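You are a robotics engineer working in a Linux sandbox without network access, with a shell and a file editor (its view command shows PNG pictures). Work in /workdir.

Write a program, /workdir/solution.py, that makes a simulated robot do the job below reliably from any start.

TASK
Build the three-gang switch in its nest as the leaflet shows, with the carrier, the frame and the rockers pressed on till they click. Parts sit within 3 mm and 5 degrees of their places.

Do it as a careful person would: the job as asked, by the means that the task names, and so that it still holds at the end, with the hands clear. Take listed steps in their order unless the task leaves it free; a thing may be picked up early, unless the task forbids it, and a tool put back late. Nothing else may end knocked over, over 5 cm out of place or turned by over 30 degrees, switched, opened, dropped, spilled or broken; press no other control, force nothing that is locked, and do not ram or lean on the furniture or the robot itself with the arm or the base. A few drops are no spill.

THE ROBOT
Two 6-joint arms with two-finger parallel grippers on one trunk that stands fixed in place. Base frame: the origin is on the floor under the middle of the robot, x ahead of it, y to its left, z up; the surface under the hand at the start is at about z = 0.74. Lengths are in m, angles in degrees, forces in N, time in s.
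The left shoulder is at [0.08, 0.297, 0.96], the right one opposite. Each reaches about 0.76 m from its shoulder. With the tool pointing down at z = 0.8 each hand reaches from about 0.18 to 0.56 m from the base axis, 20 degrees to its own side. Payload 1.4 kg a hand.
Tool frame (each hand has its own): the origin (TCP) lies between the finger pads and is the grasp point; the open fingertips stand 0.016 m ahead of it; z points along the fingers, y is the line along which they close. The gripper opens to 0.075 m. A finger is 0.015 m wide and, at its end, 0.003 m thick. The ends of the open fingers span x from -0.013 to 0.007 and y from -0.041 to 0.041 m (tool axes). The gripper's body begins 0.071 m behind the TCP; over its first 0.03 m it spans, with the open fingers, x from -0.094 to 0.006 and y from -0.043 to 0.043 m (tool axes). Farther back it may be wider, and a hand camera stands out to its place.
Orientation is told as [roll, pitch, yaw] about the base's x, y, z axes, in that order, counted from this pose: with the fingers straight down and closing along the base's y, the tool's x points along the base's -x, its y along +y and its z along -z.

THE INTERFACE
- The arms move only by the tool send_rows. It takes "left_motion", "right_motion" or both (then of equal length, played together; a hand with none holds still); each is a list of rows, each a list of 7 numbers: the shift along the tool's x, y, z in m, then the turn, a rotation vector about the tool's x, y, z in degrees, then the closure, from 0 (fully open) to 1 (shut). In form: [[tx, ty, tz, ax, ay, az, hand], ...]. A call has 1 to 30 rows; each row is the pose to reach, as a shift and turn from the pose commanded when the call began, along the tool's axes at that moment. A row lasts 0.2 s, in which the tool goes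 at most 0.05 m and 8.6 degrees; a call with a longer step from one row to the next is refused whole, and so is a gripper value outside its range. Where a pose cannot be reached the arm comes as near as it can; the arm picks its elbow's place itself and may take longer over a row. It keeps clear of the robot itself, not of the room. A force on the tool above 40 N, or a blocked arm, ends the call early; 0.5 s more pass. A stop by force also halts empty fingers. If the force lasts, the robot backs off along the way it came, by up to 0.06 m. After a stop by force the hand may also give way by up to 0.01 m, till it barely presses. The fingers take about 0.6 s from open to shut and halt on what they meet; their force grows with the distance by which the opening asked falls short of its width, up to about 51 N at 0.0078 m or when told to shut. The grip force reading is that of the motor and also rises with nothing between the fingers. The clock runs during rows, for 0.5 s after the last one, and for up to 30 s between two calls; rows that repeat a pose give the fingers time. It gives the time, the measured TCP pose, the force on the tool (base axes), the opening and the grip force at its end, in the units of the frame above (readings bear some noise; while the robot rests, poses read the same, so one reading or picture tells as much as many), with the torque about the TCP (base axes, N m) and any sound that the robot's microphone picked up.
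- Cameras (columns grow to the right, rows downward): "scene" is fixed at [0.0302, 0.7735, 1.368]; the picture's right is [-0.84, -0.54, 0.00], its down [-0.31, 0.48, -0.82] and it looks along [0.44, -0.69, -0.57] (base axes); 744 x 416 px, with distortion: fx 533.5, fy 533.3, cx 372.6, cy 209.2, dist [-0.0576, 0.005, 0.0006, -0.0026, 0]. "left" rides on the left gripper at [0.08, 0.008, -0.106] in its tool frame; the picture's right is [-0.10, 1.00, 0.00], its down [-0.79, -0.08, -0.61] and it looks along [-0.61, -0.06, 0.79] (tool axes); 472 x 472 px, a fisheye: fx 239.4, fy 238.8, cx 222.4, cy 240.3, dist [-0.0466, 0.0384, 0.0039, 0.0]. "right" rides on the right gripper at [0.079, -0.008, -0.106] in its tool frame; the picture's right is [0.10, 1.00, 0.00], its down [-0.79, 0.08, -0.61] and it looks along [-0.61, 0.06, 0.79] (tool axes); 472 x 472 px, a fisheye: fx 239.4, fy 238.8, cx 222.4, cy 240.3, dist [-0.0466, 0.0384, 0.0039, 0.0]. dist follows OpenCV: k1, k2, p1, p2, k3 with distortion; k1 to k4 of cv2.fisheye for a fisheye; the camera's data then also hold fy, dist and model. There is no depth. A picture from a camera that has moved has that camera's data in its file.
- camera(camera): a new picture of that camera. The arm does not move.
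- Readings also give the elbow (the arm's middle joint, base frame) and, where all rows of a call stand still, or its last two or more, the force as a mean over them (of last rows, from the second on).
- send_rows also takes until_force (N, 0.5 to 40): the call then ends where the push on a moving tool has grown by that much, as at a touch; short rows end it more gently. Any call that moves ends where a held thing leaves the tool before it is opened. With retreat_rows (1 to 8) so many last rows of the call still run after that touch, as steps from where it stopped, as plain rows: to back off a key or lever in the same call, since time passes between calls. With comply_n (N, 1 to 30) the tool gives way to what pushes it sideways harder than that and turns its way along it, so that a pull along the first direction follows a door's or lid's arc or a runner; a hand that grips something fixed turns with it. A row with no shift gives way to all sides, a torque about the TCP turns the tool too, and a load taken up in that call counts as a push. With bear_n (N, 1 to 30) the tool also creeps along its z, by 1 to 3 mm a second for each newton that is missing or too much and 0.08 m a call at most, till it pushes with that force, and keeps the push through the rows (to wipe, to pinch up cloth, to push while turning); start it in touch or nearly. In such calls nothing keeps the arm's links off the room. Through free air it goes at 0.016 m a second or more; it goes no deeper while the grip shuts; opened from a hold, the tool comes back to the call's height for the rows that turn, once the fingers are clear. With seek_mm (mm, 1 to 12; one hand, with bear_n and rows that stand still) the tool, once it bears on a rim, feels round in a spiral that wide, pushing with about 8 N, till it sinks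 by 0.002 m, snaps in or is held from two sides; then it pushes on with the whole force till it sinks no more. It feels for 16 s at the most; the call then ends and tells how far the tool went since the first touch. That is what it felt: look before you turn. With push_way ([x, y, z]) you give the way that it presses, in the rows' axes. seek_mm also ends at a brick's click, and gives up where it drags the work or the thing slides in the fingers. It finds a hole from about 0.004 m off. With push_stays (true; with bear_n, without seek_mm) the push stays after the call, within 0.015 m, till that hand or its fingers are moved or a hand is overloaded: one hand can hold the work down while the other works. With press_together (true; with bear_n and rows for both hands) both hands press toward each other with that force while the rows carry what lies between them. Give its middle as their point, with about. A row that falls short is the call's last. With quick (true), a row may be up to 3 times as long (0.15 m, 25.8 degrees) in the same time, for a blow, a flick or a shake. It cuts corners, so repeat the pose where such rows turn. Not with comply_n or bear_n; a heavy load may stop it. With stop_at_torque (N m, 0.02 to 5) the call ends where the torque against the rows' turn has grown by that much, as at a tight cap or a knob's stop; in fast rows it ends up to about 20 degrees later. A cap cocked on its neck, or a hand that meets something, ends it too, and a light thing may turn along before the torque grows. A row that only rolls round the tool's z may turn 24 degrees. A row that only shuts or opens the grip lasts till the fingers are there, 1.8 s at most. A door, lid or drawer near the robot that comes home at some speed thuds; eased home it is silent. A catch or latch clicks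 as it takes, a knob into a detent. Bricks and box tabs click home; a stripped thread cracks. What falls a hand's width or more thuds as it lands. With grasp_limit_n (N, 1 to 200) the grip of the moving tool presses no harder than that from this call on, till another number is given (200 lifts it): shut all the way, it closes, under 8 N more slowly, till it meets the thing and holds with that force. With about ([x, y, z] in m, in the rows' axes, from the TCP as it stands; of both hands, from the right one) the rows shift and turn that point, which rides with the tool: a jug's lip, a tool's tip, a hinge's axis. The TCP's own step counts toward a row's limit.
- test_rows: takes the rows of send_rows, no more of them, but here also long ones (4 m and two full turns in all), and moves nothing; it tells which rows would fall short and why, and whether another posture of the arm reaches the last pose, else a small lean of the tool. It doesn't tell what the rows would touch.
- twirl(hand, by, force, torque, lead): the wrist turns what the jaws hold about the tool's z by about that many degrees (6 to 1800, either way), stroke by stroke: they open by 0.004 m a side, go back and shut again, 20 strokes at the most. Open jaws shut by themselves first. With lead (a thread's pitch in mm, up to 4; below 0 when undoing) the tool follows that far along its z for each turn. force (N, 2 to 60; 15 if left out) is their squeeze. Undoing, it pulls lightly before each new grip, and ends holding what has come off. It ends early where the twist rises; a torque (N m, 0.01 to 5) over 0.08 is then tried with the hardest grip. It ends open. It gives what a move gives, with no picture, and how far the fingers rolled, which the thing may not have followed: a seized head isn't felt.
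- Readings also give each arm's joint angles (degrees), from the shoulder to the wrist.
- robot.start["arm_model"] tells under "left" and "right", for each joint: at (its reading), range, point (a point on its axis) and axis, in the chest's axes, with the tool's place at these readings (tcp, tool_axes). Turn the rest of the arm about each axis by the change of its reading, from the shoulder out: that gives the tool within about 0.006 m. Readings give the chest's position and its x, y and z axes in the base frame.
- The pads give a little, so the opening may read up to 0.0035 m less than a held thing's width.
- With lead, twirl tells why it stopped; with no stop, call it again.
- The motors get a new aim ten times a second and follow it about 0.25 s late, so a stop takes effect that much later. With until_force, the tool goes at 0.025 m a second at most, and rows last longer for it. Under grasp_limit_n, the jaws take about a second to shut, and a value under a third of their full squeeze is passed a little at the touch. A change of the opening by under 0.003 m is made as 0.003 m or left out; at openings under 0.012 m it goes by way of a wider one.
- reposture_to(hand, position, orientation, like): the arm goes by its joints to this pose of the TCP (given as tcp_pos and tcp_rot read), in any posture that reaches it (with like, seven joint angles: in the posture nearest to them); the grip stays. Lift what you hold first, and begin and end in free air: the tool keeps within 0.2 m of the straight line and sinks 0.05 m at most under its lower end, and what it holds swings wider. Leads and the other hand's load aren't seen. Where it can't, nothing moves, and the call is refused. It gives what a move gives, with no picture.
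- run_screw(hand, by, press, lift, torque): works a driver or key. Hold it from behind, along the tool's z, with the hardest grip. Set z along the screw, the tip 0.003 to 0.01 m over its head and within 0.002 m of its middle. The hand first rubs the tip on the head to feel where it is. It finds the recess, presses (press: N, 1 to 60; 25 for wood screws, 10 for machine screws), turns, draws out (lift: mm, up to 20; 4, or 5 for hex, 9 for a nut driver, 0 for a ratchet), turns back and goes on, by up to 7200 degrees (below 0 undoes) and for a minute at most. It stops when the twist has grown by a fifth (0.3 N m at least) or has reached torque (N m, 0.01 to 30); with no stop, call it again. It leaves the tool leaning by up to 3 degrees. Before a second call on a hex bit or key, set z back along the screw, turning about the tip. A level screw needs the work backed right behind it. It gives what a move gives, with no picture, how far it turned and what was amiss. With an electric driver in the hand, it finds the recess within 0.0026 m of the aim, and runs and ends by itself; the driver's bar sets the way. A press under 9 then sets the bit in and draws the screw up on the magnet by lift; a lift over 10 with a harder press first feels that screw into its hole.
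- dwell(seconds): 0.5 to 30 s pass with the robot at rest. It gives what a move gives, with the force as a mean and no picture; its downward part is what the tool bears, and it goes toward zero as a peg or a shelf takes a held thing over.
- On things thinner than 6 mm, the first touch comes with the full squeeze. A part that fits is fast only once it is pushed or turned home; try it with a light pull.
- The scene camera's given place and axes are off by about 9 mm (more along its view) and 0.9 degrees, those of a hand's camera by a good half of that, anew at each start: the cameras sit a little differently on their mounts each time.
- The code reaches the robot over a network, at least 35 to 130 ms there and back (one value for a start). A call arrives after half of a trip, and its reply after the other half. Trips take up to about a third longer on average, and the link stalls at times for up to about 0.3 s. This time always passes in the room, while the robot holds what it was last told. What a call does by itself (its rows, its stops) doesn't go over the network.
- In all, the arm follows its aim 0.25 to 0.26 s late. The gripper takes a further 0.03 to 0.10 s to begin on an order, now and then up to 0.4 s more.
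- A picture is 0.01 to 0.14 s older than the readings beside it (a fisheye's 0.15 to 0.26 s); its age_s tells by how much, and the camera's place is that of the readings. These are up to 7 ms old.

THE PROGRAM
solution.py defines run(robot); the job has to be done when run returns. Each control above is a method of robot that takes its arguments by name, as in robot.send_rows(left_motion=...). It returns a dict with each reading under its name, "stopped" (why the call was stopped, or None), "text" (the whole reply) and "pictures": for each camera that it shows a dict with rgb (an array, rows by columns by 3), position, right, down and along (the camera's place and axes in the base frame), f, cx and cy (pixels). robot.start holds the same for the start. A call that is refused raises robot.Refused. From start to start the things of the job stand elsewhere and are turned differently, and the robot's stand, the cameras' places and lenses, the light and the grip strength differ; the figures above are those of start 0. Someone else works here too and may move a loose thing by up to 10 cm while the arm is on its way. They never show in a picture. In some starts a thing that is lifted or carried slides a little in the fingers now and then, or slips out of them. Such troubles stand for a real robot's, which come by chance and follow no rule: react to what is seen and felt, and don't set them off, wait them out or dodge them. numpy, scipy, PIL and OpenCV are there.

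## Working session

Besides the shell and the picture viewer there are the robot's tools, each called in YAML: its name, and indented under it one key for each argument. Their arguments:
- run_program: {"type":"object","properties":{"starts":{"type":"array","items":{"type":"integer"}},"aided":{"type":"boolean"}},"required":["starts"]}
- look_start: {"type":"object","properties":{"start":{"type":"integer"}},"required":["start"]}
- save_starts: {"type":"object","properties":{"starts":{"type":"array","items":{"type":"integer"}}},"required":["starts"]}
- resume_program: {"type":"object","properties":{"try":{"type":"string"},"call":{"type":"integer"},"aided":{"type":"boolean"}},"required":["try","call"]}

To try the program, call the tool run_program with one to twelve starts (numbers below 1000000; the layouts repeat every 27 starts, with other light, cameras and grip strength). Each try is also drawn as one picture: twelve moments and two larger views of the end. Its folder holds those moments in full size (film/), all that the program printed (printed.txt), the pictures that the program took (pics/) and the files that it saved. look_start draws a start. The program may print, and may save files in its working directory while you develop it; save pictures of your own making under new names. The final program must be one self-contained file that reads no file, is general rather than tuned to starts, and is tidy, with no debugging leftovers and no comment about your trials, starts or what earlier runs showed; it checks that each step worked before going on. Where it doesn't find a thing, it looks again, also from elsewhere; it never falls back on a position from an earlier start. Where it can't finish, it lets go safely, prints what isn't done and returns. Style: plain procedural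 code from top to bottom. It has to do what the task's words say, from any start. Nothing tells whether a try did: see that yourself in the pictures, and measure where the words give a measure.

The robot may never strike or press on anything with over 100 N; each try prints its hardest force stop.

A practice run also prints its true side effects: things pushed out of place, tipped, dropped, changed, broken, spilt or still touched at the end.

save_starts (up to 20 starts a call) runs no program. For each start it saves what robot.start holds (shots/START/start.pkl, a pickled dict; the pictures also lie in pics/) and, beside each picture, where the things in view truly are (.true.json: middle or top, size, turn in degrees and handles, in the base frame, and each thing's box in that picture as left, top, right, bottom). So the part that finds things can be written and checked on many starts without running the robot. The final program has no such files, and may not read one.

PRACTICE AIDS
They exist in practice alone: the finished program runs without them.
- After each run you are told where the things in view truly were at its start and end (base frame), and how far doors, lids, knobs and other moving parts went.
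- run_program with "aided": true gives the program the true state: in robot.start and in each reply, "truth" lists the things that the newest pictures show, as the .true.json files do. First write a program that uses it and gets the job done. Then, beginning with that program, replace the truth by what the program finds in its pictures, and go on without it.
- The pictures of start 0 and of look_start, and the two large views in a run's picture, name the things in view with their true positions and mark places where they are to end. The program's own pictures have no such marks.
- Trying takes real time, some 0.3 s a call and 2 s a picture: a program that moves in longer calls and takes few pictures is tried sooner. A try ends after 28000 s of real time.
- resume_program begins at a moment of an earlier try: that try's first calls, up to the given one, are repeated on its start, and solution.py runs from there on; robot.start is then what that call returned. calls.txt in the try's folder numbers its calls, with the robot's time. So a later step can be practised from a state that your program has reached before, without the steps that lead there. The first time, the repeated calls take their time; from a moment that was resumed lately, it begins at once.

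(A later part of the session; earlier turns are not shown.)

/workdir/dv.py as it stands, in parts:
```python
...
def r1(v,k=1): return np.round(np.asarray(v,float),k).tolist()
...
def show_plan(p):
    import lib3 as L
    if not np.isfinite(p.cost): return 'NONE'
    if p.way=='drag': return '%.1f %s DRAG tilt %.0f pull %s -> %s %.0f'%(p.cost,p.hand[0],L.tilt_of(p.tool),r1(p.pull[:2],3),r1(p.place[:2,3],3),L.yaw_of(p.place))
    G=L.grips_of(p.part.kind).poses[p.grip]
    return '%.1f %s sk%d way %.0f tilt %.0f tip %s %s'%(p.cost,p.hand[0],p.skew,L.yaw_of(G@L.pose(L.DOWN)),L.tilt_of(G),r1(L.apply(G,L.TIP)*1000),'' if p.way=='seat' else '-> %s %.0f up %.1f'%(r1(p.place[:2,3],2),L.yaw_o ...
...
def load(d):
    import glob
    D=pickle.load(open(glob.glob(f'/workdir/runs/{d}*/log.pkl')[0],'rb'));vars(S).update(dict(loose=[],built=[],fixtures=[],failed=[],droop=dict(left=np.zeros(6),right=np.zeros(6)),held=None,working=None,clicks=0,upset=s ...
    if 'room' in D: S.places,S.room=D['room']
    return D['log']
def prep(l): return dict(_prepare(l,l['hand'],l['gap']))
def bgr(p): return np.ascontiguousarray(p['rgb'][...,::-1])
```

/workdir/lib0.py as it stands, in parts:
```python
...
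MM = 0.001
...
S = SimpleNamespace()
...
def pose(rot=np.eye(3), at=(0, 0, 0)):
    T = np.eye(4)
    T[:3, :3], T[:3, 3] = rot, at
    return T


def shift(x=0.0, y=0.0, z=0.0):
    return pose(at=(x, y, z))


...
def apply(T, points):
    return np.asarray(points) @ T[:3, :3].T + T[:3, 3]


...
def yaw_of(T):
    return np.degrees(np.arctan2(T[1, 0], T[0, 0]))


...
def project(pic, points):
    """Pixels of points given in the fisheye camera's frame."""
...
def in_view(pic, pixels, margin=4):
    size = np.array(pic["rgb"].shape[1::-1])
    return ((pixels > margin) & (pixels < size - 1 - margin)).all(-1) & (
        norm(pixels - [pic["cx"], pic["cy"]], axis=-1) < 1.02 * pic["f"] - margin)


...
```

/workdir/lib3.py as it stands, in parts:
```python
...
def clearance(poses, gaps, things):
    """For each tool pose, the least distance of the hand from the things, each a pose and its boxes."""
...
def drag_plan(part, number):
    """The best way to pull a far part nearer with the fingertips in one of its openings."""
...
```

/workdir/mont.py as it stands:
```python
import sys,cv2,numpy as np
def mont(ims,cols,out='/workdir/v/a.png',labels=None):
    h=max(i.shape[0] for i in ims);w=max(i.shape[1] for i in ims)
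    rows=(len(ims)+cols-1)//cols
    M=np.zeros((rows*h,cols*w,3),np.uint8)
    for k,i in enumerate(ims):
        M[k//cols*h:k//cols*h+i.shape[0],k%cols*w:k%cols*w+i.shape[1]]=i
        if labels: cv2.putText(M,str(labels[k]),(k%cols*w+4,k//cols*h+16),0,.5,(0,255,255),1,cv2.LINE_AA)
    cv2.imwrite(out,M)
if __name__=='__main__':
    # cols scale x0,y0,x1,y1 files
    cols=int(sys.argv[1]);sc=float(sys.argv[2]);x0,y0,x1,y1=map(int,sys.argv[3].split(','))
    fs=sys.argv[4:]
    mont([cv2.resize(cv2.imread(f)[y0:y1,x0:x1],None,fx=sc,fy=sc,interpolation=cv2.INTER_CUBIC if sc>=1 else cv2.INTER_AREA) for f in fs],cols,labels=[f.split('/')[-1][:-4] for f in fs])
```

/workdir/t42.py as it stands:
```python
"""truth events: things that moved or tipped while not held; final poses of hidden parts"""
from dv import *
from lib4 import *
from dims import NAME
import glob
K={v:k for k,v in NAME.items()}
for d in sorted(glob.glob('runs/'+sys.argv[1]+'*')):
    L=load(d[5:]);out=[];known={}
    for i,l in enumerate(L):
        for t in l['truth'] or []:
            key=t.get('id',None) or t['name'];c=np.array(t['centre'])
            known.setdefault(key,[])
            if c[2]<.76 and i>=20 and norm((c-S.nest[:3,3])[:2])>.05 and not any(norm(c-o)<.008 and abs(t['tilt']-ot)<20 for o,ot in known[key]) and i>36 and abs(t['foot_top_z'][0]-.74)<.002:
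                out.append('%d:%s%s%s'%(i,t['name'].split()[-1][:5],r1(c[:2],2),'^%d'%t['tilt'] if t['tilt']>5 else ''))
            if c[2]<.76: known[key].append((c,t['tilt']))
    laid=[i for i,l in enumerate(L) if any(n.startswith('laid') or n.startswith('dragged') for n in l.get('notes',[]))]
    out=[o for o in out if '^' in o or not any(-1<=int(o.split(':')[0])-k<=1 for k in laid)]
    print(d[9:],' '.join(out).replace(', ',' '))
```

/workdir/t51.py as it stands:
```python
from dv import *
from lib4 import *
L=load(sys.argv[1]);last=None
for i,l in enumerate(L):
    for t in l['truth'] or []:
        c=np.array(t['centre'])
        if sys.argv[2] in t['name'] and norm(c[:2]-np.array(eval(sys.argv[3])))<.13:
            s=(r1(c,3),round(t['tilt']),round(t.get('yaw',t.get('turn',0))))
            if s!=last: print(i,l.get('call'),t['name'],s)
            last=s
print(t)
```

run_program:
  starts: [287,289,290,292,295,304,302,293]
  aided: true

```text
start 287: the program ran to its end; ended at 1681 s after 681 calls; force stops 0; side effects: none; picture: runs/055_start287/film.png
truly, at the start (base frame, m): common bar middle [0.318, 0.225, 0.749], turned 81.0 degrees; neon lamp block middle [0.592, 0.337, 0.749], turned -81.0 degrees; screw terminal middle [0.58, 0.241, 0.749], turned 105.0 degrees; seesaw contact middle [0.568, -0.196, 0.749], turned -85.0 degrees; plunger toggle middle [0.693, -0.197, 0.753], turned 62.0 degrees; screw terminal middle [0.422, 0.252, 0.749], turned 66.0 degrees; seesaw contact middle [0.538, 0.292, 0.749], turned 73.0 degrees; plunger toggle middle [0.515, -0.221, 0.753], turned -118.0 degrees; screw terminal middle [0.714, -0.1, 0.749], turned -89.0 degrees; seesaw contact middle [0.413, 0.114, 0.749], turned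 37.0 degrees; plunger toggle middle [0.676, -0.397, 0.753], turned 23.0 degrees; toggle carrier middle [0.529, 0.175, 0.749], turned -170.0 degrees; gold frame middle [0.47, -0.311, 0.744], turned 8.0 degrees; white rocker middle [0.349, -0.198, 0.746], turned -159.0 degrees; white rocker middle [0.446, 0.048, 0.746], turned 126.0 degrees; white rocker middle [0.409, -0.459, 0.746], turned -93.0 degrees
truly, at the end (base frame, m): plunger toggle middle [0.518, -0.07, 0.773], turned -91.0 degrees; plunger toggle middle [0.518, -0.1, 0.773], turned 89.0 degrees; toggle carrier middle [0.518, -0.07, 0.769], turned 90.0 degrees; gold frame middle [0.518, -0.07, 0.779], turned 90.0 degrees; white rocker middle [0.518, -0.07, 0.786], turned -91.0 degrees; white rocker middle [0.518, -0.04, 0.786], turned 89.0 degrees; white rocker middle [0.518, -0.1, 0.786], turned 89.0 degrees; frame rest middle [0.508, -0.42, 0.747], turned -90.0 degrees; toggle holder middle [0.618, -0.27, 0.751], turned -90.0 degrees
The switch is built.

start 289: the program ran to its end; ended at 1810 s after 703 calls; force stops 0; side effects: none; picture: runs/055_start289/film.png
truly, at the start (base frame, m): common bar middle [0.659, 0.071, 0.749], turned -78.0 degrees; neon lamp block middle [0.606, 0.122, 0.749], turned 33.0 degrees; screw terminal middle [0.465, -0.131, 0.749], turned 147.0 degrees; seesaw contact middle [0.537, 0.248, 0.749], turned -29.0 degrees; plunger toggle middle [0.707, 0.093, 0.753], turned -107.0 degrees; screw terminal middle [0.596, 0.254, 0.749], turned 66.0 degrees; seesaw contact middle [0.504, 0.427, 0.749], turned -10.0 degrees; plunger toggle middle [0.341, -0.072, 0.753], turned -12.0 degrees; screw terminal middle [0.622, 0.046, 0.749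], turned -61.0 degrees; seesaw contact middle [0.491, 0.135, 0.749], turned 127.0 degrees; plunger toggle middle [0.683, -0.09, 0.753], turned -44.0 degrees; toggle carrier middle [0.357, 0.131, 0.749], turned -5.0 degrees; gold frame middle [0.438, -0.347, 0.753], turned 54.0 degrees; white rocker middle [0.39, -0.033, 0.746], turned 176.0 degrees; white rocker middle [0.697, -0.009, 0.746], turned -155.0 degrees; white rocker middle [0.483, -0.21, 0.746], turned 89.0 degrees
truly, at the end (base frame, m): toggle carrier middle [0.518, 0.03, 0.769], turned -90.0 degrees; gold frame middle [0.518, 0.03, 0.779], turned 90.0 degrees; white rocker middle [0.518, 0.03, 0.786], turned 90.0 degrees; white rocker middle [0.518, 0.06, 0.786], turned 92.0 degrees; white rocker middle [0.518, 0.0, 0.786], turned 89.0 degrees; frame rest middle [0.508, -0.32, 0.747], turned -90.0 degrees
The switch is built.

start 290: the program ran to its end; ended at 1491 s after 610 calls; force stops 0; side effects: none; picture: runs/055_start290/film.png
truly, at the start (base frame, m): common bar middle [0.506, 0.239, 0.749], turned -45.0 degrees; neon lamp block middle [0.37, 0.074, 0.749], turned -100.0 degrees; screw terminal middle [0.401, 0.039, 0.749], turned 113.0 degrees; seesaw contact middle [0.436, 0.034, 0.749], turned 11.0 degrees; plunger toggle middle [0.708, -0.011, 0.753], turned -33.0 degrees; screw terminal middle [0.581, 0.116, 0.749], turned -122.0 degrees; seesaw contact middle [0.647, 0.107, 0.749], turned 63.0 degrees; plunger toggle middle [0.618, -0.018, 0.753], turned -33.0 degrees; screw terminal middle [0.498, 0.331, 0.749], turned 115.0 degrees; seesaw contact middle [0.459, 0.128, 0.749], turned 101.0 degrees; plunger toggle middle [0.712, -0.327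, 0.753], turned -8.0 degrees; toggle carrier middle [0.54, 0.447, 0.749], turned 165.0 degrees; gold frame middle [0.341, -0.294, 0.744], turned -164.0 degrees; white rocker middle [0.272, -0.09, 0.746], turned -179.0 degrees; white rocker middle [0.367, -0.03, 0.746], turned 165.0 degrees; white rocker middle [0.523, -0.139, 0.746], turned -177.0 degrees
truly, at the end (base frame, m): toggle carrier middle [0.518, 0.03, 0.769], turned 90.0 degrees; gold frame middle [0.518, 0.03, 0.779], turned -90.0 degrees; white rocker middle [0.518, 0.03, 0.786], turned -90.0 degrees; white rocker middle [0.518, 0.0, 0.786], turned 92.0 degrees; white rocker middle [0.518, 0.06, 0.786], turned -90.0 degrees; frame rest middle [0.508, -0.32, 0.747], turned -90.0 degrees
The switch is built.

start 292: the program ran to its end; ended at 1676 s after 699 calls; force stops 0; side effects: none; picture: runs/055_start292/film.png
truly, at the start (base frame, m): common bar middle [0.302, 0.19, 0.749], turned 47.0 degrees; neon lamp block middle [0.479, 0.13, 0.749], turned -27.0 degrees; screw terminal middle [0.515, 0.216, 0.749], turned 12.0 degrees; seesaw contact middle [0.329, 0.096, 0.749], turned -99.0 degrees; plunger toggle middle [0.452, 0.078, 0.753], turned -152.0 degrees; screw terminal middle [0.567, 0.335, 0.749], turned -59.0 degrees; seesaw contact middle [0.469, 0.338, 0.749], turned 90.0 degrees; plunger toggle middle [0.519, 0.169, 0.753], turned -134.0 degrees; screw terminal middle [0.683, -0.02, 0.749], turned 124.0 degrees; seesaw contact middle [0.657, 0.258, 0.749], turned -151.0 degrees; plunger toggle middle [0.416, -0.206, 0.753], turned -153.0 degrees; toggle carrier middle [0.534, 0.272, 0.749], turned -2.0 degrees; gold frame middle [0.343,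 -0.011, 0.744], turned 128.0 degrees; white rocker middle [0.679, -0.218, 0.746], turned -94.0 degrees; white rocker middle [0.621, -0.027, 0.746], turned 111.0 degrees; white rocker middle [0.504, -0.094, 0.746], turned 21.0 degrees
truly, at the end (base frame, m): plunger toggle middle [0.517, 0.029, 0.773], turned -90.0 degrees; toggle carrier middle [0.518, 0.03, 0.769], turned -90.0 degrees; gold frame middle [0.518, 0.03, 0.779], turned 90.0 degrees; white rocker middle [0.517, 0.06, 0.786], turned 92.0 degrees; white rocker middle [0.518, 0.0, 0.786], turned 91.0 degrees; white rocker middle [0.518, 0.03, 0.786], turned 90.0 degrees; frame rest middle [0.508, -0.32, 0.747], turned -90.0 degrees
The switch is built.

start 295: the program ran to its end; ended at 1770 s after 710 calls; force stops 0; side effects: none; picture: runs/055_start295/film.png
truly, at the start (base frame, m): common bar middle [0.306, 0.283, 0.749], turned -169.0 degrees; neon lamp block middle [0.621, 0.183, 0.749], turned 157.0 degrees; screw terminal middle [0.628, 0.11, 0.749], turned -18.0 degrees; seesaw contact middle [0.585, 0.189, 0.749], turned 119.0 degrees; plunger toggle middle [0.547, -0.089, 0.753], turned 135.0 degrees; screw terminal middle [0.672, 0.172, 0.749], turned -61.0 degrees; seesaw contact middle [0.542, 0.157, 0.749], turned 135.0 degrees; plunger toggle middle [0.32, -0.157, 0.753], turned -8.0 degrees; screw terminal middle [0.47, 0.186, 0.749], turned 59.0 degrees; seesaw contact middle [0.624, 0.302, 0.749], turned -112.0 degrees; plunger toggle middle [0.278, -0.001, 0.753], turned -142.0 degrees; toggle carrier middle [0.533, 0.382, 0.749], turned -119.0 degrees; gold frame middle [0.78, -0.281, 0.744], turned 163.0 degrees; white rocker middle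 [0.367, -0.013, 0.746], turned -101.0 degrees; white rocker middle [0.493, -0.147, 0.746], turned 125.0 degrees; white rocker middle [0.401, 0.085, 0.746], turned 147.0 degrees
truly, at the end (base frame, m): toggle carrier middle [0.518, 0.03, 0.769], turned 90.0 degrees; gold frame middle [0.518, 0.03, 0.779], turned -90.0 degrees; white rocker middle [0.518, 0.0, 0.786], turned -91.0 degrees; white rocker middle [0.518, 0.06, 0.786], turned 91.0 degrees; white rocker middle [0.518, 0.03, 0.786], turned 90.0 degrees; frame rest middle [0.459, -0.328, 0.747], turned -81.0 degrees
The switch is built.

start 304: the program ran to its end; ended at 2601 s after 954 calls; force stops 0; side effects: none; picture: runs/055_start304/film.png
truly, at the start (base frame, m): common bar middle [0.541, -0.176, 0.749], turned 13.0 degrees; neon lamp block middle [0.518, 0.325, 0.749], turned -22.0 degrees; screw terminal middle [0.568, 0.084, 0.749], turned 122.0 degrees; seesaw contact middle [0.487, 0.363, 0.749], turned 57.0 degrees; plunger toggle middle [0.348, -0.039, 0.753], turned 118.0 degrees; screw terminal middle [0.6, 0.28, 0.749], turned -100.0 degrees; seesaw contact middle [0.512, 0.208, 0.749], turned 93.0 degrees; plunger toggle middle [0.731, -0.028, 0.753], turned 124.0 degrees; screw terminal middle [0.669, 0.154, 0.749], turned -42.0 degrees; seesaw contact middle [0.602, 0.238, 0.749], turned -146.0 degrees; plunger toggle middle [0.395, -0.016, 0.753], turned 38.0 degrees; toggle carrier middle [0.521, 0.45, 0.749], turned -20.0 degrees; gold frame middle [0.56, -0.274, 0.744], turned -128.0 degrees; white rocker middle [0.475, -0.114, 0.746], turned 173.0 degrees; white rocker middle [0.434, 0.063, 0.746], turned -49.0 degrees; white rocker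 middle [0.494, 0.116, 0.746], turned 8.0 degrees
truly, at the end (base frame, m): plunger toggle middle [0.568, -0.02, 0.773], turned 90.0 degrees; plunger toggle middle [0.568, -0.05, 0.773], turned -90.0 degrees; toggle carrier middle [0.568, -0.02, 0.769], turned 90.0 degrees; gold frame middle [0.568, -0.02, 0.779], turned -90.0 degrees; white rocker middle [0.568, -0.02, 0.786], turned -90.0 degrees; white rocker middle [0.568, -0.05, 0.786], turned -90.0 degrees; white rocker middle [0.568, 0.01, 0.786], turned 90.0 degrees; frame rest middle [0.558, -0.37, 0.747], turned -90.0 degrees
The switch is built.

start 302: the program ran to its end; ended at 1535 s after 627 calls; force stops 0; side effects: none; picture: runs/055_start302/film.png
truly, at the start (base frame, m): common bar middle [0.626, 0.14, 0.749], turned -74.0 degrees; neon lamp block middle [0.416, 0.201, 0.749], turned -175.0 degrees; screw terminal middle [0.702, 0.143, 0.749], turned 141.0 degrees; seesaw contact middle [0.527, 0.245, 0.749], turned 101.0 degrees; plunger toggle middle [0.607, -0.371, 0.753], turned 168.0 degrees; screw terminal middle [0.648, 0.229, 0.749], turned -110.0 degrees; seesaw contact middle [0.49, 0.324, 0.749], turned -153.0 degrees; plunger toggle middle [0.709, -0.172, 0.753], turned 140.0 degrees; screw terminal middle [0.483, 0.53, 0.749], turned 138.0 degrees; seesaw contact middle [0.353, 0.303, 0.749], turned 84.0 degrees; plunger toggle middle [0.679, 0.002, 0.753], turned 76.0 degrees; toggle carrier middle [0.616, 0.386, 0.749], turned -138.0 degrees; gold frame middle [0.357, -0.08, 0.751], turned -81.0 degrees; white rocker middle [0.623, 0.058, 0.746], turned 1.0 degrees; white rocker middle [0.322, 0.104, 0.746], turned 69.0 degrees; white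 rocker middle [0.377, -0.069, 0.746], turned 151.0 degrees
truly, at the end (base frame, m): toggle carrier middle [0.518, 0.08, 0.769], turned 90.0 degrees; gold frame middle [0.518, 0.08, 0.779], turned -90.0 degrees; white rocker middle [0.518, 0.11, 0.786], turned -90.0 degrees; white rocker middle [0.518, 0.08, 0.786], turned 91.0 degrees; white rocker middle [0.518, 0.05, 0.786], turned 92.0 degrees; frame rest middle [0.508, -0.27, 0.747], turned -90.0 degrees
The switch is built.

start 293: the program ran to its end; ended at 1800 s after 731 calls; force stops 0; side effects: none; picture: runs/055_start293/film.png
truly, at the start (base frame, m): common bar middle [0.436, 0.296, 0.749], turned 30.0 degrees; neon lamp block middle [0.537, 0.203, 0.749], turned 29.0 degrees; screw terminal middle [0.627, 0.057, 0.749], turned 27.0 degrees; seesaw contact middle [0.69, 0.075, 0.749], turned -121.0 degrees; plunger toggle middle [0.394, -0.3, 0.753], turned -31.0 degrees; screw terminal middle [0.593, 0.193, 0.749], turned 95.0 degrees; seesaw contact middle [0.496, 0.174, 0.749], turned 37.0 degrees; plunger toggle middle [0.689, -0.142, 0.753], turned -107.0 degrees; screw terminal middle [0.363, 0.325, 0.749], turned 27.0 degrees; seesaw contact middle [0.288, 0.103, 0.749], turned -137.0 degrees; plunger toggle middle [0.6, 0.149, 0.753], turned -49.0 degrees; toggle carrier middle [0.616, 0.369, 0.749], turned -164.0 degrees; gold frame middle [0.476, -0.439, 0.744], turned 147.0 degrees; white rocker middle [0.784, -0.242, 0.746], turned -75.0 degrees; white rocker middle [0.417, 0.069, 0.746], turned 72.0 degrees; white rocker middle [0.402, -0.068, 0.746], turned 94.0 degrees
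truly, at the end (base frame, m): toggle carrier middle [0.518, 0.03, 0.769], turned 90.0 degrees; gold frame middle [0.518, 0.03, 0.779], turned -90.0 degrees; white rocker middle [0.518, 0.06, 0.786], turned -88.0 degrees; white rocker middle [0.518, 0.0, 0.786], turned 91.0 degrees; white rocker middle [0.518, 0.03, 0.786], turned 91.0 degrees; frame rest middle [0.508, -0.32, 0.747], turned -90.0 degrees
The switch is built.
```

```bash
cd /workdir; ./ev.sh 055 | cut -c1-420; python t42.py 055 | cut -c1-300
```

```text
#### runs/055_start287
contact2 146/56 c.93 [5.1l t36] p.87 w-1.2 s.69 f3 =1.6
terminal0 207/75 c.89 [7.9r sk8 t51>] p.86 w-1.1 s.68 laid@224/78 c.84 [2.7r t12] p.88 w-1.1 s.67 f1 =-0.1
terminal1 285/96 c.71 [3.9l t30] p.90 w-1.3 s.71 f4 =0.2
lamp0 316/107 c.87 [5.7l t24>] p.81 w-1.2 s.77 laid@328/110 c.79 c.81 [3.2r t6] p.84 w-1.1 s.71 f1 =0.3
carrier0 365/122 c.89 [4.5l t33] p.92 w-1.0 s.89 f2 =1.6 snap20 =-0.1
toggle2 435/143 c.73 [5.2r t36] p.79 w-0.8 s.73 f4 =0.4
frame0 496/162 c.81 [4.5r t9] p.82 w-0.9 s.76 f1 =0.6 snap20 =0.2
rocker0 538/175 c.00 [NONE] SURVEY[] c.87 [4.3l t30] p.86 w-0.9 s.79 f1 =0.5
rocker2 602/201 c.90 [2.4r t12] p.79 w-0.9 s.79 f1 =1.4 snap16 =0.2
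rocker1 641/213 c.90 [2.6r t12] p.87 w-0.9 s.81 f1 =1.2 snap20 =0.1
#### runs/055_start289
terminal0 197/72 c.79 [5.5l t39>] p.94 w-0.8 s.64 laid@213/75 c.83 [2.6l t12] p.89 w-1.0 s.68 f1 =-0.4
terminal1 278/95 c.76 [3.2r t21] p.96 w-1.3 s.74 f14 =0.2
carrier0 368/127 c.94 [2.5l t21] p.91 w-1.1 s.88 f2 =1.4 snap20 =0.2
frame0 502/166 c.87 [5.6r t18] p.87 w-1.0 s.83 f2 =0.8 snap24 =-0.3
rocker0 548/179 c.79 c.86 [7.3r t51>] p.80 w-1.1 s.68 laid@569/183 c.91 [2.7l t15] p.89 w-1.1 s.85 f1 =1.3 snap20 =0.0
rocker2 620/197 c.87 [3.5r t24] p.83 w-0.8 s.81 f1 =1.8 snap16 =0.5
rocker1 659/209 c.90 c.82 [3.2l t21] p.88 w-0.8 s.84 f2 =1.1 snap20 =0.0
#### runs/055_start290
contact0 112/46 c.85 [4.0l t33] p.87 c.84 [5.5l t33] p.89 w-1.2 s.71 f1 =0.6
carrier0 309/107 c.86 [2.4l t18] p.92 w-1.0 s.88 f3 =1.3 snap20 =0.1
toggle0 353/121 c.79 c.74 [13.8l sk-8 t60] p.72 w-0.6 s.45 f1 =0.1
frame0 444/147 c.84 [5.9r t21] p.82 w-0.9 s.78 f1 =0.5 snap24 =-0.4
rocker0 488/159 c.89 [5.3r t36] p.88 w-0.8 s.81 f1 =1.7 snap20 =-0.1
rocker2 531/171 c.88 [3.5l t24] p.88 w-0.8 s.85 f1 =1.8 snap16 =0.5
rocker1 571/183 c.90 c.84 [4.3l sk8 t18] p.86 w-0.8 s.82 f1 =1.3 =-0.1
#### runs/055_start292
contact0 113/46 c.85 [5.2l t36>] p.80 w-1.1 s.70 laid@125/49 c.89 [2.4l t15] p.89 w-1.0 s.77 f1 =0.7
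terminal0 209/75 c.83 c.92 [6.6r t51>] p.86 w-0.8 s.70 laid@226/79 c.84 [2.6l t12] p.93 w-1.0 s.71 f1 =-0.0
carrier0 334/113 c.93 [2.4l t18] p.92 w-0.9 s.87 f1 =0.9 snap20 =0.8
toggle0 376/126 c.00 [NONE] SURVEY[] c.70^0.4 [6.5l t-33>] p.77 w-0.9 s.69 laid@427/147 c.71^0.4 [4.7l t30] p.80 w-1.1 s.70 f1 =-0.1
frame0 514/174 c.84 c.84 [4.7l t12] p.84 w-0.9 s.75 f1 =0.5 snap20 =-0.8
rocker0 557/187 c.78 [6.1r t36>] p.73 w-0.3 s.57 laid@572/190 c.88 c.89 [2.8l t15] p.84 w-0.9 s.83 f1 =1.3 snap24 =0.2
rocker2 624/206 c.83 c.91 [5.9r t36] p.88 w-0.5 s.83 f1 =1.3 snap20 =0.7
#### runs/055_start293
bar0 88/38 c.79 [3.4l t24] p.85 w-1.0 s.72 f1 !stopped in row 6 (left hand): the held@108/42 =0.0
contact0 119/46 c.82 [5.9l t45>] p.78 w-1.0 s.63 laid@132/49 c.93 [2.4l t15] p.83 w-1.0 s.73 f1 =0.7
carrier0 326/108 c.94 [2.6l t21] p.92 w-1.1 s.89 !stopped in row 4 (left hand): the held@338/110 DROPPED@344/110 =inf SURVEY[] c.92 [4.0l t21] p.93 w-1.1 s.90 f3 =1.2 snap20 =-0.7
frame0 523/170 c.82 [5.9r t21] p.82 w-1.2 s.77 f1 =1.0 snap24 =-0.8
rocker0 570/183 c.90 [11.1r t54>] p.87 w-0.6 s.68 laid@591/186 c.89 c.86 [2.7l t15] p.87 w-1.1 s.79 f2 =1.6 snap20 =-0.1
rocker2 648/203 c.91 [3.5l t24] p.83 w-1.1 s.77 f1 =1.4 snap16 =0.3
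rocker1 687/215 c.87 [3.0l t18] p.84 w-1.1 s.71 f2 =1.1 snap20 =-0.0
#### runs/055_start295
terminal0 192/70 c.85 [6.0l t42>] p.87 w-0.9 s.61 laid@204/73 c.78 [2.6l t12] p.92 w-1.1 s.71 f1 =0.2
terminal2 236/83 c.92 [5.6l t33>] p.89 w-1.2 s.63 laid@251/86 c.85 c.85 [3.0l t18] p.87 w-1.1 s.62 f1 =0.2
carrier0 340/115 c.91 [2.5l t18] p.93 w-1.1 s.88 f1 =1.4 snap24 =0.4
toggle1 435/143 c.80 c.70 [3.3l t18] p.72 w-1.0 s.64 f10 laid@491/161 c.68 [4.5l t21] p.71 w-0.9 s.62 f1 =0.1
frame0 523/171 c.81 [9.6r DRAG t54>] p.82 dragged@529/172 c.82 [8.5r DRAG t45>] p.83 dragged@540/175 c.83 [10.1r t36] p.82 w-1.0 s.76 f3 =0.4 snap24 =-0.1
rocker0 593/191 c.90 c.84 [4.7l t33] p.86 w-0.8 s.81 f1 =1.5 snap20 =0.3
rocker2 638/204 c.90 c.91 [3.4r t24] p.91 w-0.8 s.83 f2 =1.8 snap16 =0.5
#### runs/055_start302
bar0 88/38 c.89 [5.6l sk8 t36] p.81 w-1.2 s.59 f1 =0.1
terminal0 190/70 c.87 [6.0l t48>] p.74 w-0.9 s.74 laid@205/73 c.78 [2.5l t9] p.81 w-1.0 s.63 f1 =-0.1
carrier0 308/107 c.93 [2.6l t21] p.95 w-1.1 s.91 f2 =1.4 snap20 =-0.1
toggle0 355/120 c.83 c.67 [11.1r sk8 t54] p.68 w-1.3 s.72 f3 =-0.0
toggle2 397/133 c.65 [9.0r sk-15 t45] p.73 w-1.2 s.62 f3 =-0.1
frame0 451/151 c.90 c.84 [4.4l t9] p.78 w-1.3 s.73 f3 =0.6 snap20 =-0.6
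rocker0 500/166 c.82 [4.6l t33] p.73 w-1.0 s.37 f2 =1.7 snap24 =0.0
rocker2 544/179 c.84 [2.8l t18] p.82 w-0.9 s.79 f1 =2.2 snap16 =0.6
rocker1 585/191 c.91 [2.6l t12] p.79 w-0.7 s.81 f1 =1.4 snap20 =0.0
#### runs/055_start304
bar0 89/38 c.86 [8.2r t48] p.92 w-1.2 s.55 f7 =inf FOUND1.01@137/55 [32.0r t-138>] w-1.2 s.53 laid@154/57 c.81^-0.0 [20.5r t60>] p.80 c.81^0.0 c.82^-0.0 [21.1l t-48>] p.87 w-1.2 s.76 laid@191/67 c.81 c.81 [9.9r t45] p.87 w-1.2 s.64 f1 =0.1
contact2 255/87 c.91 [5.4l t30>] p.90 w-1.3 s.74 laid@270/90 c.87 c.87 [2.9r t24] p.89 w-1.3 s.76 f1 =0.4
contact1 307/102 c.89 [4.8l t36] p.89 w-1.3 s.68 f8 laid@355/117 c.86 [6.0l t18>] p.89 w-1.0 s.75 laid@376/122 c.88 c.90 [3.4r t27] p.88 w-1.3 s.73 f1 =0.4
terminal0 414/134 c.89 [7.0l t42>] p.96 w-1.0 s.66 laid@431/137 c.82 c.85 [3.9r t30] p.93 w-1.2 s.76 f1 =0.2
terminal1 498/158 c.92 [4.3l t33] p.95 w-1.2 s.73 f8 =0.3
lamp0 543/174 c.79 [8.1l t24>] p.72 w-1.0 s.68 laid@559/177 c.77 c.80 [5.6r t33] p.79 w-1.2 s.74 f1 =0.5
carrier0 598/189 c.87 [7.5l t18>] p.91 w-1.0 s.87 laid@613/192 c.92 c.91 [5.1r t36] p.92 w-1.0 s.88 f3 =1.5 snap24 =0.4
toggle0 673/210 c.73 [13.1r t57] p.82 w-1.1 s.56 f13 laid@739/230 c.77^0.4 [5.5r t33] p.83 w-1.1 s.75 f1 =0.0
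frame0 823/256 c.83 [6.4r t27] p.86 w-1.4 s.81 f3 =0.5 snap20 =-0.7
start287 69:rocke[0.53 0.08]
start289 
start290 
start292 
start293 54:holde[0.62 -0.17]
start295 
start302 121:holde[0.62 -0.12] 143:rest[0.51 -0.27]
start304 58:bar[0.37 -0.17]^90
```

```bash
cd /workdir; awk '/== done toggle1/{f=1} /== done frame/{f=0} f' runs/055_start295/notes.txt | grep -v "rests\|settle\|press\|miss\|nest" | cut -c1-170; python t51.py 055_start295 rest "(.5,-.32)" | cut -c1-100; python t51.py 055_start295 "gold" "(.7,-.3)" | cut -c1-100; cat sh.py | head -30
```

```text
== done toggle1 call 520 t 1256
523/171 close frame 0.81 [0.771, -0.294] up 1.0 [0.001, 0.003, -0.001]
523/171 PLAN frame 0 9.6 r DRAG tilt 54 pull [-0.075, -0.001] -> [0.697, -0.292] 163
525/172 pre 0.82 [-1.7 0.7 -1.3|-0.4 0.1 0.3]
527/172 caught 0.0 [-3.1, -1.9, -0.0]
529/172 dragged [-67.0, -1.5, 5.4] [3.0, 1.0, -1.0]
534/174 close frame 0.82 [0.699, -0.293] up 1.0 [0.032, 0.002, 0.0]
534/174 PLAN frame 0 8.5 r DRAG tilt 45 pull [-0.072, -0.023] -> [0.666, -0.296] -166
536/175 pre 0.83 [-2.6 0.3 -0.6|-0.0 0.5 -0.4]
538/175 caught 0.0 [0.0, -0.9, 3.7]
540/175 dragged [-64.5, -22.4, 3.2] [5.0, 1.0, -1.0]
545/177 close frame 0.83 [0.668, -0.296] up 1.0 [0.017, 0.0, -0.0]
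545/177 PLAN frame 0 10.1 r sk0 way 180 tilt 36 tip [0.0, -29.4, 7.5] 
548/178 pre 0.82 [-4.1 -1.0 0.0|-0.2 0.8 -0.5]
552/178 off [-0.0, -0.6, -2.0] jump [-0.1, 0.0, 0.2] w -1.0
553/179 shut 0.76 [0.5 0.0 -0.1|0.2 -0.2 0.2]
== held frame0 call 554 t 1373
557/180 held 0.67 [0.1 0.0 -0.2|0.1 -0.1 -0.2]
560/181 held 0.65 [0.0 -0.0 0.4|0.7 -0.2 0.1]
562/182 held 0.66 [0.0 0.1 0.2|0.2 0.0 -0.0]
564/183 held 0.66 [-0.0 -0.0 0.2|0.4 0.2 0.0]
572/186 after [0.69, 0.68, 0.66, 0.36, 0.31, 0.2, 0.19] warm 0.66 [-0.0 -0.4 0.4|-0.3 -0.0 -0.3]
572/186 RESULT frame 0 0.4 0
583/187 REPLY heard: snap
590/190 after [0.76, 0.68, 0.64, 0.4, 0.33, 0.23, 0.19] warm 0.87 [0.0 -0.2 -0.1|-0.0 0.5 -0.5]
590/190 RESULT frame 0 -0.1 1
{'name': 'white rocker', 'centre': [0.518, 0.03, 0.786], 'size': [0.029, 0.044, 0.012], 'yaw': 90.0,
0 5 gold frame ([0.78, -0.281, 0.744], 0, 163)
173 532 gold frame ([0.74, -0.282, 0.744], 0, 163)
176 543 gold frame ([0.693, -0.287, 0.744], 0, 167)
179 553 gold frame ([0.693, -0.287, 0.745], 0, 167)
{'name': 'white rocker', 'centre': [0.518, 0.03, 0.786], 'size': [0.029, 0.044, 0.012], 'yaw': 90.0,
from dv import *
from lib4 import *
from mont import mont
def draw(im,l,m,T,box,sc,col):
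    T=inv(l['pose'])@T;eye=inv(T)[:3,3]
    pts=outline(m,eye)[0][~hidden(m.points,eye,m.boxes)]
    for u,v in project(l,apply(T,pts)): cv2.circle(im,(int(((u-box[0]+.5)*sc-.5)*8),int(((v-box[2]+.5)*sc-.5)*8)),5,col,-1,cv2.LINE_AA,3)
def zoom(l,box,sc,over=True):
    x0,x1,y0,y1=box
    im=cv2.resize(bgr(l)[y0:y1,x0:x1],None,fx=sc,fy=sc,interpolation=cv2.INTER_CUBIC if sc>1 else cv2.INTER_AREA);im=(255*(im/255.)**.75).astype(np.uint8)
    if over and 'nest' in l: S.built=l['built'];draw(im,l,nest_model(),l['nest'],box,sc,(255,255,0))
    if over and 'part' in l: draw(im,l,MODELS[l['part'][0]],l['part'][1],box,sc,(255,0,255))
    return im
if __name__=='__main__':
    # run idx [box] [cols] [overlay] [width]
    a=sys.argv[1:]+[None]*4;L=load(a[0]);idx=eval(a[1]);box=eval(a[2]) if a[2] and a[2]!='-' else (120,330,120,320);cols=int(a[3] or 4)
    mont([zoom(L[k],box,int(a[5] or 1600)/cols/(box[1]-box[0]),a[4]!='0') for k in idx],cols,labels=[f"{k} {L[k]['tag']}" for k in idx])
```

```bash
cd /workdir; python sh.py 055_start295 "[171,172,174,175,177,178]" "(0,472,0,472)" 3 0 1200
```

```text
(no output)
```

View /workdir/v/a.png

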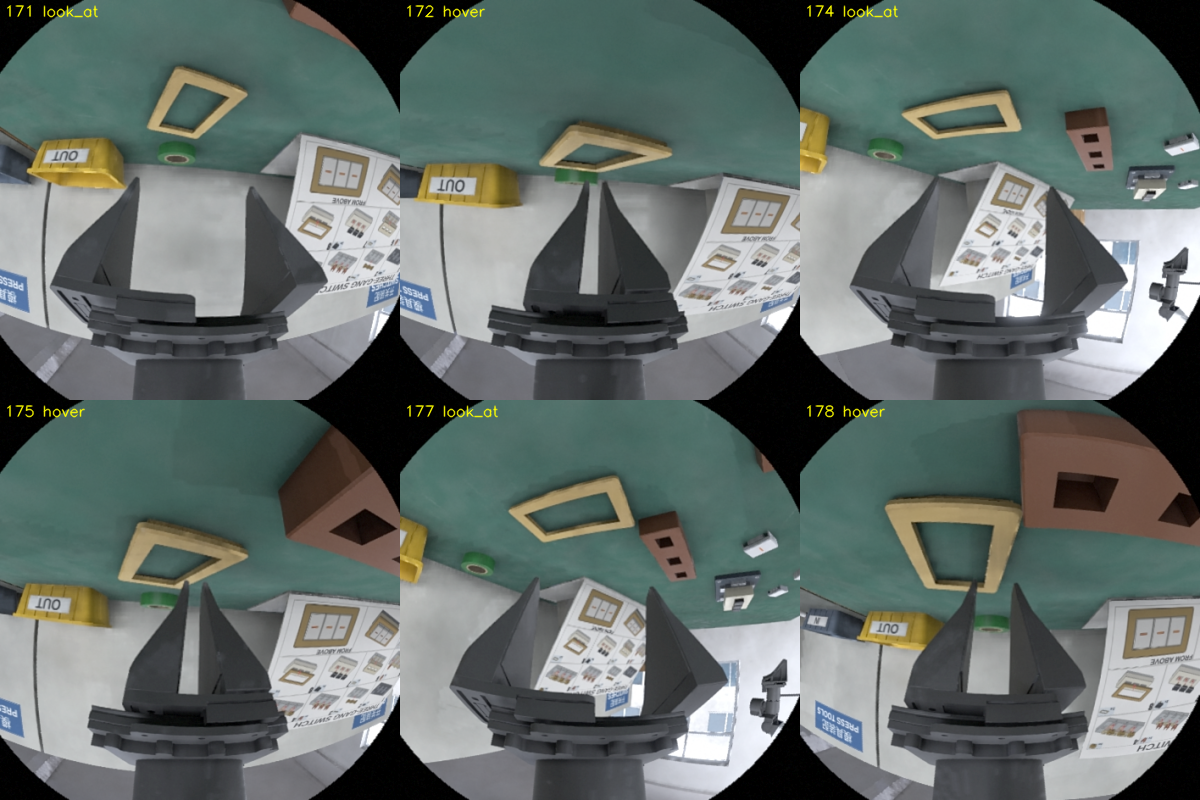

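```bash
cd /workdir; grep "offer rest" runs/055_start295/notes.txt; grep -h "offer rest" runs/037_start25/notes.txt | head -2; python - <<'E'
from dv import *
from lib4 import *
L=load('055_start295')
print([(f.kind,r1(f.pose[:2,3],3),round(yaw_of(f.pose))) for f in load.D['check']['ready'][1]['fixtures']],[(f.kind,r1(f.pose[:2,3],3),round(yaw_of(f.pose))) for f in S.fixtures])
from mont import mont
R=np.array([.49,-.32,.747]);ims=[];lab=[]
for i,l in enumerate(L):
    if l['hand']!='right': continue
    c=apply(inv(l['pose']),R);px=project(l,c)
    if in_view(l,px,25) and norm(c)<.45:
        p=prep(l);S.gains.setdefault('right',np.ones(3))
        x,y=np.meshgrid(np.arange(.38,.62,.001),np.arange(-.44,-.2,.001));pl=np.dstack([x,y,np.full_like(x,.754)])
        ims.append(cv2.remap(bgr(l),project(l,apply(inv(l['pose']),pl)).astype(np.float32),None,cv2.INTER_LINEAR));lab.append('%d'%i)
print(lab);k=np.linspace(0,len(ims)-1,min(12,len(ims))).astype(int);mont([ims[j] for j in k],6,labels=[lab[j] for j in k])
E
```

```text
82/35 offer rest [0.5, -0.33] 0.79 1.02
82/35 offer rest [0.39, -0.328] 0.29 0.38
82/35 offer rest [0.502, -0.328] 0.79 1.02
82/35 offer rest [0.392, -0.33] 0.00 0.08
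[('holder', [0.611, -0.181], 89), ('rest', [0.495, -0.333], -1)] [('holder', [0.619, -0.181], 86), ('rest', [0.495, -0.333], -1)]
['18', '19', '20', '21', '22', '26', '27']
```

View /workdir/v/a.png

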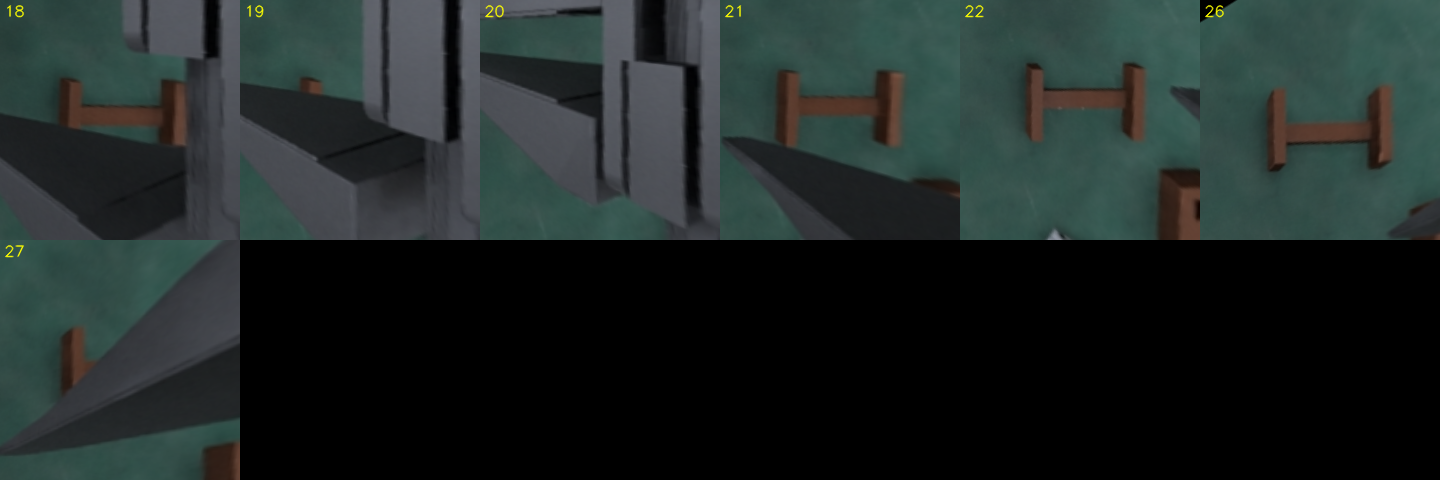

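```bash
cd /workdir; python - <<'E'
from dv import *
from lib5 import *
L=load('055_start295');vars(S).update(load.D['check']['done toggle1'][1])
part=[p for p in S.loose if p.kind=='frame'][0];part.pose=L[172]['part'][1]
p=drag_plan(part,0);rest=[f for f in S.fixtures if f.kind=='rest'][0]
T=part.pose@p.tool
print(show_plan(p),[r1(clearance((shift(*p.pull*s)@T)[None],0,[(rest.pose,HULLS['rest'])])/MM) for s in np.linspace(0,1,7)])
E
cat t40.py; awk '/== held terminal1/{f=1} /== done terminal1/{f=0} f' runs/055_start289/notes.txt | grep -v "rests\|settle\|nest" | cut -c1-120
```

```text
11.1 r DRAG tilt 53 pull [-0.075, -0.001] -> [0.699, -0.293] 163 [[17.5], [1.5], [-6.2], [-4.7], [-5.0], [0.3], [11.3]]
import glob,re,sys
for d in sorted(glob.glob('runs/'+sys.argv[1]+'*')):
    L=[l.rstrip() for l in open(d+'/notes.txt')];cur=None;out=[]
    for l in L:
        w=l.split()
        if l.startswith('== held'): cur=[w[2]];out.append(cur)
        elif len(w)>1 and w[1]=='miss' and cur is not None:
            v=re.search(r'\[(.*?)\|',l).group(1)
            if cur[-1].startswith(w[0]): cur.pop()
            cur.append(w[0]+' '+v)
        elif len(w)>1 and w[1]=='anchored': cur.append('x A'+w[2])
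        elif len(w)>1 and w[1]=='held' and cur and len(cur)>1 and not cur[0][:3] in('car','fra'): cur.append('x |')
    print(d[9:],'; '.join(c[0]+' '+','.join('(%s)'%x.split(' ',1)[1] for x in c[1:]) for c in out if len(c)>2 and len(c)<9))
== held terminal1 call 287 t 701
290/98 held 0.77 0.82 0.85 [0.0 -0.0 -0.2|-0.0 -0.1 0.0] 
293/99 miss [-0.6 -3.8 12.2|-1.0 -0.2 -0.4]
295/100 miss [2.3 -0.3 12.1|-0.8 -0.3 -0.3]
297/101 miss [-0.6 3.9 2.9|0.2 0.1 -0.2]
299/102 miss [-0.5 3.6 2.7|1.2 0.3 -0.1]
302/103 held 0.77 0.65 0.64 [-0.2 -0.0 -0.1|-0.0 -1.4 0.0] 
305/104 miss [0.6 -3.8 12.0|-1.2 -0.9 0.2]
307/105 miss [2.8 -3.5 11.7|-1.1 -1.0 0.3]
309/106 miss [-0.4 3.8 2.3|-0.1 -0.4 0.0]
311/107 miss [-0.4 3.8 2.4|0.5 -0.3 0.2]
314/108 held 0.77 0.69 0.80 [-0.3 -0.0 0.0|0.0 0.1 0.0] 
317/109 miss [0.8 -4.7 11.9|-0.3 -0.6 0.3]
319/110 miss [1.1 -4.1 11.6|-0.9 -0.8 0.3]
322/111 held 0.77 0.76 0.82 [-1.1 0.0 2.1|0.0 4.4 -0.0] 
325/112 miss [-1.2 -4.4 11.5|-0.2 0.1 -0.3]
327/113 miss [2.8 -0.3 11.5|-0.7 -0.3 -0.0]
329/114 miss [-0.5 3.5 2.3|0.7 0.1 -0.1]
331/115 miss [-0.1 2.7 2.4|1.1 0.2 0.1]
339/118 after [0.91, 0.9, 0.87, 0.55, 0.56, 0.5, 0.45] warm 0.79 [0.0 0.2 0.2|-0.1 0.1 0.1]
339/118 RESULT terminal 1 0.2 0
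```

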